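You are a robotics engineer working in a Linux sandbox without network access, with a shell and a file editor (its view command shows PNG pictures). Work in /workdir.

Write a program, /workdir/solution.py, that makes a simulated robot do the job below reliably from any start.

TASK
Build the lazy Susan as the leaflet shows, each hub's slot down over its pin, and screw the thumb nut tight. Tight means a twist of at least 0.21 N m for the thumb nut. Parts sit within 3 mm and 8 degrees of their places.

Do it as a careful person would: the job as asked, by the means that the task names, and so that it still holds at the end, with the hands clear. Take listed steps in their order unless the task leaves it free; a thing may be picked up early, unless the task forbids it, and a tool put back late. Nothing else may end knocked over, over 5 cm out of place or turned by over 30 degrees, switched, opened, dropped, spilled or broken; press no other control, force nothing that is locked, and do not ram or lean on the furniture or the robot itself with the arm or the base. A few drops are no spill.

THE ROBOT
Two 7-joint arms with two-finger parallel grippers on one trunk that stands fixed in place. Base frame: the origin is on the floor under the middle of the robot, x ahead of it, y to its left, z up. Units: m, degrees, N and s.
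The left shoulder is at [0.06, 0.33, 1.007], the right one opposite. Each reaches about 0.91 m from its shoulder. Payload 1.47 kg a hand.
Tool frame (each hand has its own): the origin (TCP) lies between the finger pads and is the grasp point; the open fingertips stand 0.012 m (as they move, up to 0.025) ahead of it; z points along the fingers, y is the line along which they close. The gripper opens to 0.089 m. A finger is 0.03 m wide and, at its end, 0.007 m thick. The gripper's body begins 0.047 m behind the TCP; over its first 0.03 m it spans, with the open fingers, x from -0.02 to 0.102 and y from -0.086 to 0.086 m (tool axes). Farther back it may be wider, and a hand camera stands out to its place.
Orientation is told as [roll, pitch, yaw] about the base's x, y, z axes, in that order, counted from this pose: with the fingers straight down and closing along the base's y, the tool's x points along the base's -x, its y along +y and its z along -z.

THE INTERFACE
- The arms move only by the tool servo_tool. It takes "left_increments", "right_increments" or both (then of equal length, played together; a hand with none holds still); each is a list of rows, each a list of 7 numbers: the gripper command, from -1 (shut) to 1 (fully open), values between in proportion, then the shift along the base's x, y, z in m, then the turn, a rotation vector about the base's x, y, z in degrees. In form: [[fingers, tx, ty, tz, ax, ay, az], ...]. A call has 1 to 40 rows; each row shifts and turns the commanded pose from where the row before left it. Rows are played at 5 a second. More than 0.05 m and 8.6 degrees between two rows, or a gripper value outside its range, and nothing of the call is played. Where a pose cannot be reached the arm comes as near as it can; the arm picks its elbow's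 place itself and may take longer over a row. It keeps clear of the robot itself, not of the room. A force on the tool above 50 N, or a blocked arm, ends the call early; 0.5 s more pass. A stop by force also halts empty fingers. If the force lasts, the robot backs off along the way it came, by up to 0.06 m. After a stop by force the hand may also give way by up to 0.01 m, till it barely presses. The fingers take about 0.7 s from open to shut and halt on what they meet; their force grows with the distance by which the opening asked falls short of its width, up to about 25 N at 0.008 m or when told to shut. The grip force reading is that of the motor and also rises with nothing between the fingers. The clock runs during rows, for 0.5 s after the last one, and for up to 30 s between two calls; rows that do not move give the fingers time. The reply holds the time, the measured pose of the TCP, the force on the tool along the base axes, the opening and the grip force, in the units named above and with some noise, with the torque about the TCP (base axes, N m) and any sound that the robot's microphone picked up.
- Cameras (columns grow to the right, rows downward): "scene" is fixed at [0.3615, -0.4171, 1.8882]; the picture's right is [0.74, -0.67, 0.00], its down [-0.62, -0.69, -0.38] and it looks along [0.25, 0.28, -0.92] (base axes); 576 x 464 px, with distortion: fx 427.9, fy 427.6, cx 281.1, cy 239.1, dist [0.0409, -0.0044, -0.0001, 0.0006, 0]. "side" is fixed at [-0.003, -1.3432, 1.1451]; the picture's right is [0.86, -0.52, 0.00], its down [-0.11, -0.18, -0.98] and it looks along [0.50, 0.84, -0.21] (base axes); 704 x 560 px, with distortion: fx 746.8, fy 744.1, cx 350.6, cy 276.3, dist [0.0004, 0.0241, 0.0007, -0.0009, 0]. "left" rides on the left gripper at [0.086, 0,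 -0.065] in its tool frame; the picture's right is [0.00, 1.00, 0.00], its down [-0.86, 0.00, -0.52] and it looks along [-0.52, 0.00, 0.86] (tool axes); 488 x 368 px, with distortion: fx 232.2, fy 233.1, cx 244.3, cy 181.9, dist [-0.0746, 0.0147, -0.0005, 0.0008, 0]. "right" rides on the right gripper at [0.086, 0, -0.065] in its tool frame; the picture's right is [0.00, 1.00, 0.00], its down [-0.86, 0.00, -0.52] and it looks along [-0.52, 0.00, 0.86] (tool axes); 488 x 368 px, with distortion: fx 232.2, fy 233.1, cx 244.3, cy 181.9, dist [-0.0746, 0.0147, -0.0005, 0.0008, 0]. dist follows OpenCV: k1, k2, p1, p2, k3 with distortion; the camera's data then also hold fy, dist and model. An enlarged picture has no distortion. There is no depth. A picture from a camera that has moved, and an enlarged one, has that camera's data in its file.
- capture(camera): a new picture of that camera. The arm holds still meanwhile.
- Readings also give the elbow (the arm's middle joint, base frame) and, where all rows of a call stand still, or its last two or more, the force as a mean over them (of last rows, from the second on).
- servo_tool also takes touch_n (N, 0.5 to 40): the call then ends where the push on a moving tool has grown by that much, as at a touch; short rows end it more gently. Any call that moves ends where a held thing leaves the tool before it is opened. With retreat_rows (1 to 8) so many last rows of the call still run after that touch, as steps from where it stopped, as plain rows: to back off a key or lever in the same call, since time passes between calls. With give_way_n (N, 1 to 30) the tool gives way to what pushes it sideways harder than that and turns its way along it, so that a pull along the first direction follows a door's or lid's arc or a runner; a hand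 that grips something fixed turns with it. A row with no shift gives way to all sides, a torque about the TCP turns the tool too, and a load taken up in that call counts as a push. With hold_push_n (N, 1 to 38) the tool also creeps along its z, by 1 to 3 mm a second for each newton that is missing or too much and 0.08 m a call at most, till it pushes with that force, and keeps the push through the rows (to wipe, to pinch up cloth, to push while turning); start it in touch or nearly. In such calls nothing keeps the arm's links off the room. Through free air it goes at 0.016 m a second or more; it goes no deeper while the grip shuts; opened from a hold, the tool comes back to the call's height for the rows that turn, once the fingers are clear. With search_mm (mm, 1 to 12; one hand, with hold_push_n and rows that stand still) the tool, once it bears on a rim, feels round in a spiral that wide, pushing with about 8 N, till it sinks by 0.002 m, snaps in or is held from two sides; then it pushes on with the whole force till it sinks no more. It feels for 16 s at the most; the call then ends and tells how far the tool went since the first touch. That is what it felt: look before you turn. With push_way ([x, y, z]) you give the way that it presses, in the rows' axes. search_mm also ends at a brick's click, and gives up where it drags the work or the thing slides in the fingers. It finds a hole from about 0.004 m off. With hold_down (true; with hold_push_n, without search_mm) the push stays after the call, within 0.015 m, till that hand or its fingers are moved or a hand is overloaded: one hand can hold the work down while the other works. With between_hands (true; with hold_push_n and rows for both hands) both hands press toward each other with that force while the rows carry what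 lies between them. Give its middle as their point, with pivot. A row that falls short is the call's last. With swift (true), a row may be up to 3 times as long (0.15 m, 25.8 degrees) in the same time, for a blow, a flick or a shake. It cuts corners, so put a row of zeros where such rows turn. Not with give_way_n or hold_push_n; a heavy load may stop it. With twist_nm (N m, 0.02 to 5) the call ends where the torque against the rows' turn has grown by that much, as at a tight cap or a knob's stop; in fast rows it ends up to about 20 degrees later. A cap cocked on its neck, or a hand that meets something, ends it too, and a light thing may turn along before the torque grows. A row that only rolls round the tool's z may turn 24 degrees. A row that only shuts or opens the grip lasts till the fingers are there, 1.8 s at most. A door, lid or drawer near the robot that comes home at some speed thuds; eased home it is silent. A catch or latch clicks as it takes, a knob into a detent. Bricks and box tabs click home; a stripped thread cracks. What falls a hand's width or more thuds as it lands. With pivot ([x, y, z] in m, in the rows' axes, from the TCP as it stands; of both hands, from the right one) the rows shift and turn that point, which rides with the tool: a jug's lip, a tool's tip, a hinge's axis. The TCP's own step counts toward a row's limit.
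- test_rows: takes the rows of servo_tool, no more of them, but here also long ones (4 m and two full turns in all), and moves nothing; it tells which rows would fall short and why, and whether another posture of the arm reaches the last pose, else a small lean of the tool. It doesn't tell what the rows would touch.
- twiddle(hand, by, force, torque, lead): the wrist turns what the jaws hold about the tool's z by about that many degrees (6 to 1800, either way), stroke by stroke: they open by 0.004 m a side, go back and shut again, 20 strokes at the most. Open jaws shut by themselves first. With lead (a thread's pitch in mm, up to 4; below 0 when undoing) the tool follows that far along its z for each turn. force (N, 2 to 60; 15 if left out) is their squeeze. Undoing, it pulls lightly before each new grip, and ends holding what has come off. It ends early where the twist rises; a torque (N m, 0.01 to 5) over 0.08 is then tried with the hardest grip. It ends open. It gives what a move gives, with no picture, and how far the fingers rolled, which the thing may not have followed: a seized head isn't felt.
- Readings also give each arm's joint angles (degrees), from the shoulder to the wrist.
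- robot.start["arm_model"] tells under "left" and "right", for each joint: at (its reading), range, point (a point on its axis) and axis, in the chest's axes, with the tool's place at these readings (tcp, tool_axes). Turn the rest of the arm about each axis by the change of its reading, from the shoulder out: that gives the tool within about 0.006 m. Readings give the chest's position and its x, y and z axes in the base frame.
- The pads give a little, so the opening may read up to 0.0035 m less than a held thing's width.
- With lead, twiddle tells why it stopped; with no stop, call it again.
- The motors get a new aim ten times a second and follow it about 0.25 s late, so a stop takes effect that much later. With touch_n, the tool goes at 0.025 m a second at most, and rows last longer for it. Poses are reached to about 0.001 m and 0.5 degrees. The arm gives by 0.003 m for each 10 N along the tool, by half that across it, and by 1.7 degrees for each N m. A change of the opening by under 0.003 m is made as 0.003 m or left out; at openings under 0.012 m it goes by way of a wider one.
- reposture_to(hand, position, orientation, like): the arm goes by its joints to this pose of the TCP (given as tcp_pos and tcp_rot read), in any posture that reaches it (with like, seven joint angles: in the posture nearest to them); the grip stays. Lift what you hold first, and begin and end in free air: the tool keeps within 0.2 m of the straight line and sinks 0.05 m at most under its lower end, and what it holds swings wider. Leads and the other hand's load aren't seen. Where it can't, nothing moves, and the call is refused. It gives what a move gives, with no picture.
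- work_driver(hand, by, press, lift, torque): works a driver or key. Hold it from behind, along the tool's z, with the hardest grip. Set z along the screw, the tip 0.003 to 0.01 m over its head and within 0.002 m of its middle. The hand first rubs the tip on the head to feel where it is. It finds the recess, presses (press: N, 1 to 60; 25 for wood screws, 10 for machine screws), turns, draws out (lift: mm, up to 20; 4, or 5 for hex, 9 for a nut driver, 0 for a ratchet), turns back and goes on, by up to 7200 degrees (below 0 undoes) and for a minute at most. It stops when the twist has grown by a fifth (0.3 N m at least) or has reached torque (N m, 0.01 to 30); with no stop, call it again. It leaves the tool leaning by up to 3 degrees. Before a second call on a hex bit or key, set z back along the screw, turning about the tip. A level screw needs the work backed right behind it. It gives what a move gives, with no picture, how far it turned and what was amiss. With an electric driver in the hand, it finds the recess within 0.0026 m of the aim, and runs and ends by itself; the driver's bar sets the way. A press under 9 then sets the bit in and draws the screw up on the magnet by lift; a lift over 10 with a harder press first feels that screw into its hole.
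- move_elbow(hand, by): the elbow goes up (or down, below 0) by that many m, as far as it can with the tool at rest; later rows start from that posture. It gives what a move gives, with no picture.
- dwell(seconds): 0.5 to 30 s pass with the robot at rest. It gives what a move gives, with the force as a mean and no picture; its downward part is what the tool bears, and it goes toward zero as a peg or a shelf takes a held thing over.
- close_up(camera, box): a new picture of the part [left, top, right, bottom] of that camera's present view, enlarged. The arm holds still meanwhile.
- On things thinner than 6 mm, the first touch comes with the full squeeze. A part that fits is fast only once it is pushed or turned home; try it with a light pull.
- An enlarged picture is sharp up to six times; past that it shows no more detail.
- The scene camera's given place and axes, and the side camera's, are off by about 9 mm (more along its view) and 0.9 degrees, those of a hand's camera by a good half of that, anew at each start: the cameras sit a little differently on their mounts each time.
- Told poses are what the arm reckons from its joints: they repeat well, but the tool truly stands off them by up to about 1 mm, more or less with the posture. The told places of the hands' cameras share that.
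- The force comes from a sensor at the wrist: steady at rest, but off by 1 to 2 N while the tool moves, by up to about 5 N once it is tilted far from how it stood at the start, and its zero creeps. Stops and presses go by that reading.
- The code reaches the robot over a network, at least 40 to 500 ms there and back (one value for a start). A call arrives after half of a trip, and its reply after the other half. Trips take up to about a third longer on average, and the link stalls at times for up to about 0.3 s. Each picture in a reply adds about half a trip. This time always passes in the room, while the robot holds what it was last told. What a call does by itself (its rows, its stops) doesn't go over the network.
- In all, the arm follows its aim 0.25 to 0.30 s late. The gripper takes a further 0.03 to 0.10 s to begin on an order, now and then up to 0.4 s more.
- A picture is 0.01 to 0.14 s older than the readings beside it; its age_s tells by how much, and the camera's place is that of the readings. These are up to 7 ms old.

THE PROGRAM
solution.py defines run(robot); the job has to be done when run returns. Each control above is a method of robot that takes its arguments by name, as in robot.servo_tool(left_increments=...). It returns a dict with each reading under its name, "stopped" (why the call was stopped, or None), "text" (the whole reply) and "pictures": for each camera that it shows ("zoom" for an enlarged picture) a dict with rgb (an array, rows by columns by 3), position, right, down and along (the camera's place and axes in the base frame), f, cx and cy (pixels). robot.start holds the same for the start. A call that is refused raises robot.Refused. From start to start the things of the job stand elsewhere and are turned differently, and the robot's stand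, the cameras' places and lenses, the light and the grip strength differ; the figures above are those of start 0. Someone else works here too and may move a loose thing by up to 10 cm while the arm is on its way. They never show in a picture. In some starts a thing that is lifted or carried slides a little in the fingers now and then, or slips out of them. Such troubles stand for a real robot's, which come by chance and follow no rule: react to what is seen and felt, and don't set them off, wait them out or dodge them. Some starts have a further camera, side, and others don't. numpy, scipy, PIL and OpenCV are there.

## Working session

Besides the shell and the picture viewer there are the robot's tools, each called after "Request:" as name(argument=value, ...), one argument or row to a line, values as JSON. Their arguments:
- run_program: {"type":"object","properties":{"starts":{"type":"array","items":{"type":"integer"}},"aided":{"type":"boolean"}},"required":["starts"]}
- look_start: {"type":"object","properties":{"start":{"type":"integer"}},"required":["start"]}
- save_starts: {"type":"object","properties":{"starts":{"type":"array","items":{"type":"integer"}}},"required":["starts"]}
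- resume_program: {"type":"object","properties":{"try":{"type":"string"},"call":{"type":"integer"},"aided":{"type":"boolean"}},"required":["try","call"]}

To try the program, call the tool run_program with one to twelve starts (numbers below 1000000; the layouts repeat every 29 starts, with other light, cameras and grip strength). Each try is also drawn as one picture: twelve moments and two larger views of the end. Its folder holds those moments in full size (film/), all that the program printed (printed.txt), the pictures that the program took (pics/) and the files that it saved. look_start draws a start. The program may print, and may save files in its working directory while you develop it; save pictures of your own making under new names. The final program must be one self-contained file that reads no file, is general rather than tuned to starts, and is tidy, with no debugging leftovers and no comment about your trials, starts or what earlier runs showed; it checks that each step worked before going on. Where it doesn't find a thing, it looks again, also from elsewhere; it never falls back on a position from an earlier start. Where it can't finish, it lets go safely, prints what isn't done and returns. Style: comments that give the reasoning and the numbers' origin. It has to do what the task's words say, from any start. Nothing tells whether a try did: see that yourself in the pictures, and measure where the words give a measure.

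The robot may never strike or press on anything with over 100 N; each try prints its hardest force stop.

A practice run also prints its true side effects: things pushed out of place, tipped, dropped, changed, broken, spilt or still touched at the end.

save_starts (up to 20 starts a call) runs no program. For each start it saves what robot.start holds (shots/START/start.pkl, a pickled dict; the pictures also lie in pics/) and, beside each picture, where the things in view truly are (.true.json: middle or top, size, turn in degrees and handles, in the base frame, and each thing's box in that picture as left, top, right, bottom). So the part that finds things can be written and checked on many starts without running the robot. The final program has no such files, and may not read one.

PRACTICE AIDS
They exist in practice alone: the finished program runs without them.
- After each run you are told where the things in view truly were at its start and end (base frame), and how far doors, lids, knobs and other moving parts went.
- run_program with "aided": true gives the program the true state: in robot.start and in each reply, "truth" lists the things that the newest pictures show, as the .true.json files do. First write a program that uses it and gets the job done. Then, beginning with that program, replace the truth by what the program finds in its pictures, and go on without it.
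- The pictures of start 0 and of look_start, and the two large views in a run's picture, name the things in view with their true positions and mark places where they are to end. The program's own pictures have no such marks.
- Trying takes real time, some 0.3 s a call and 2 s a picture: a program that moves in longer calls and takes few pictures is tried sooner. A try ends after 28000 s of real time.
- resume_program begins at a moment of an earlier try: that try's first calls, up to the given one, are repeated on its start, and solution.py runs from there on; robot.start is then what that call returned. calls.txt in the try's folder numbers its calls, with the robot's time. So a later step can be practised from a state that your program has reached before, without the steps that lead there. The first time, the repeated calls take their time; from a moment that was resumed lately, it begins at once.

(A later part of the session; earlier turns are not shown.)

View /workdir/runs/076_start195/film.png

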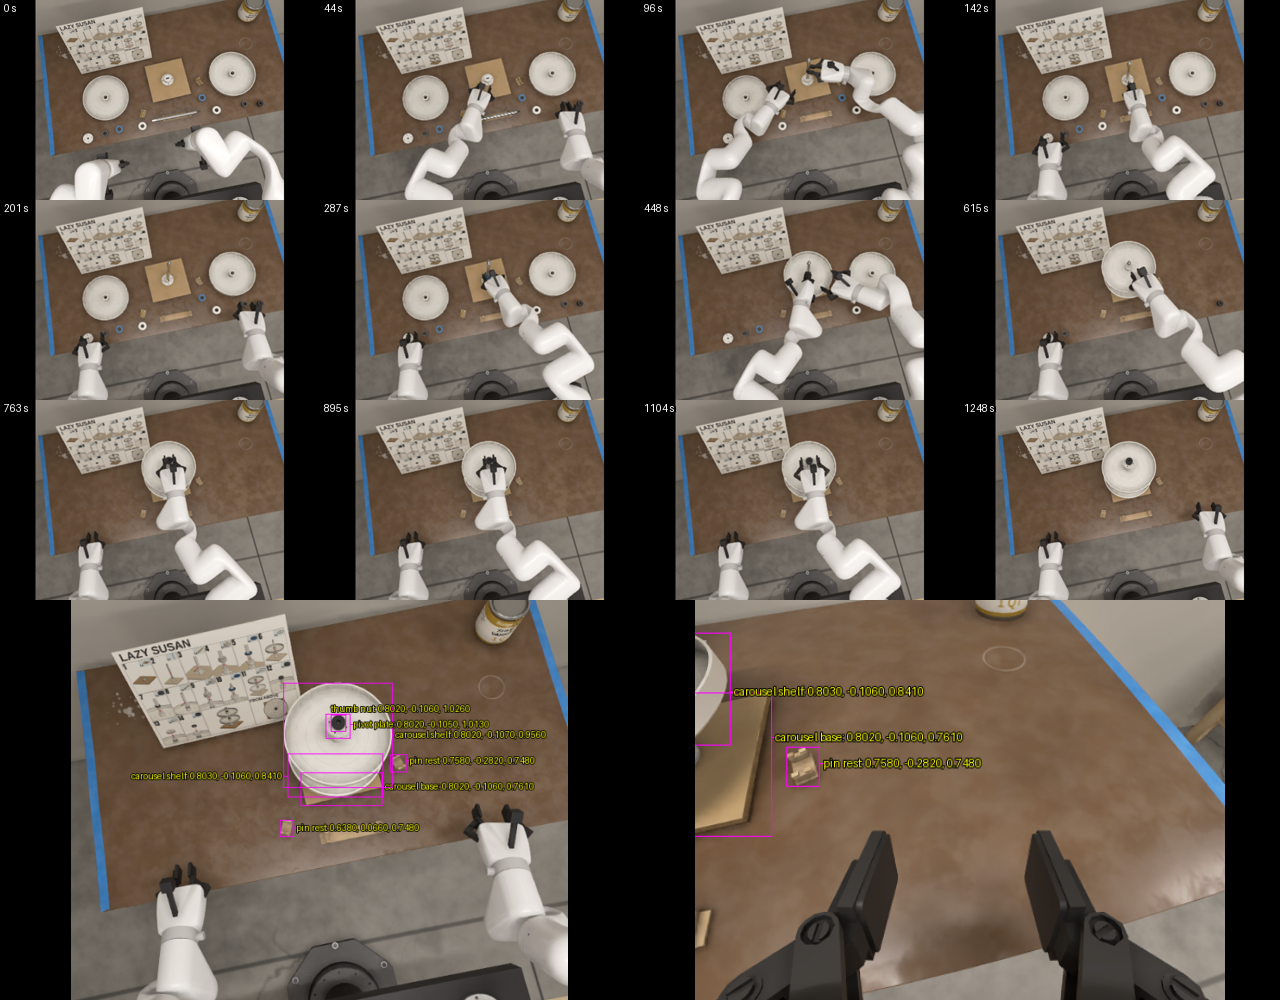

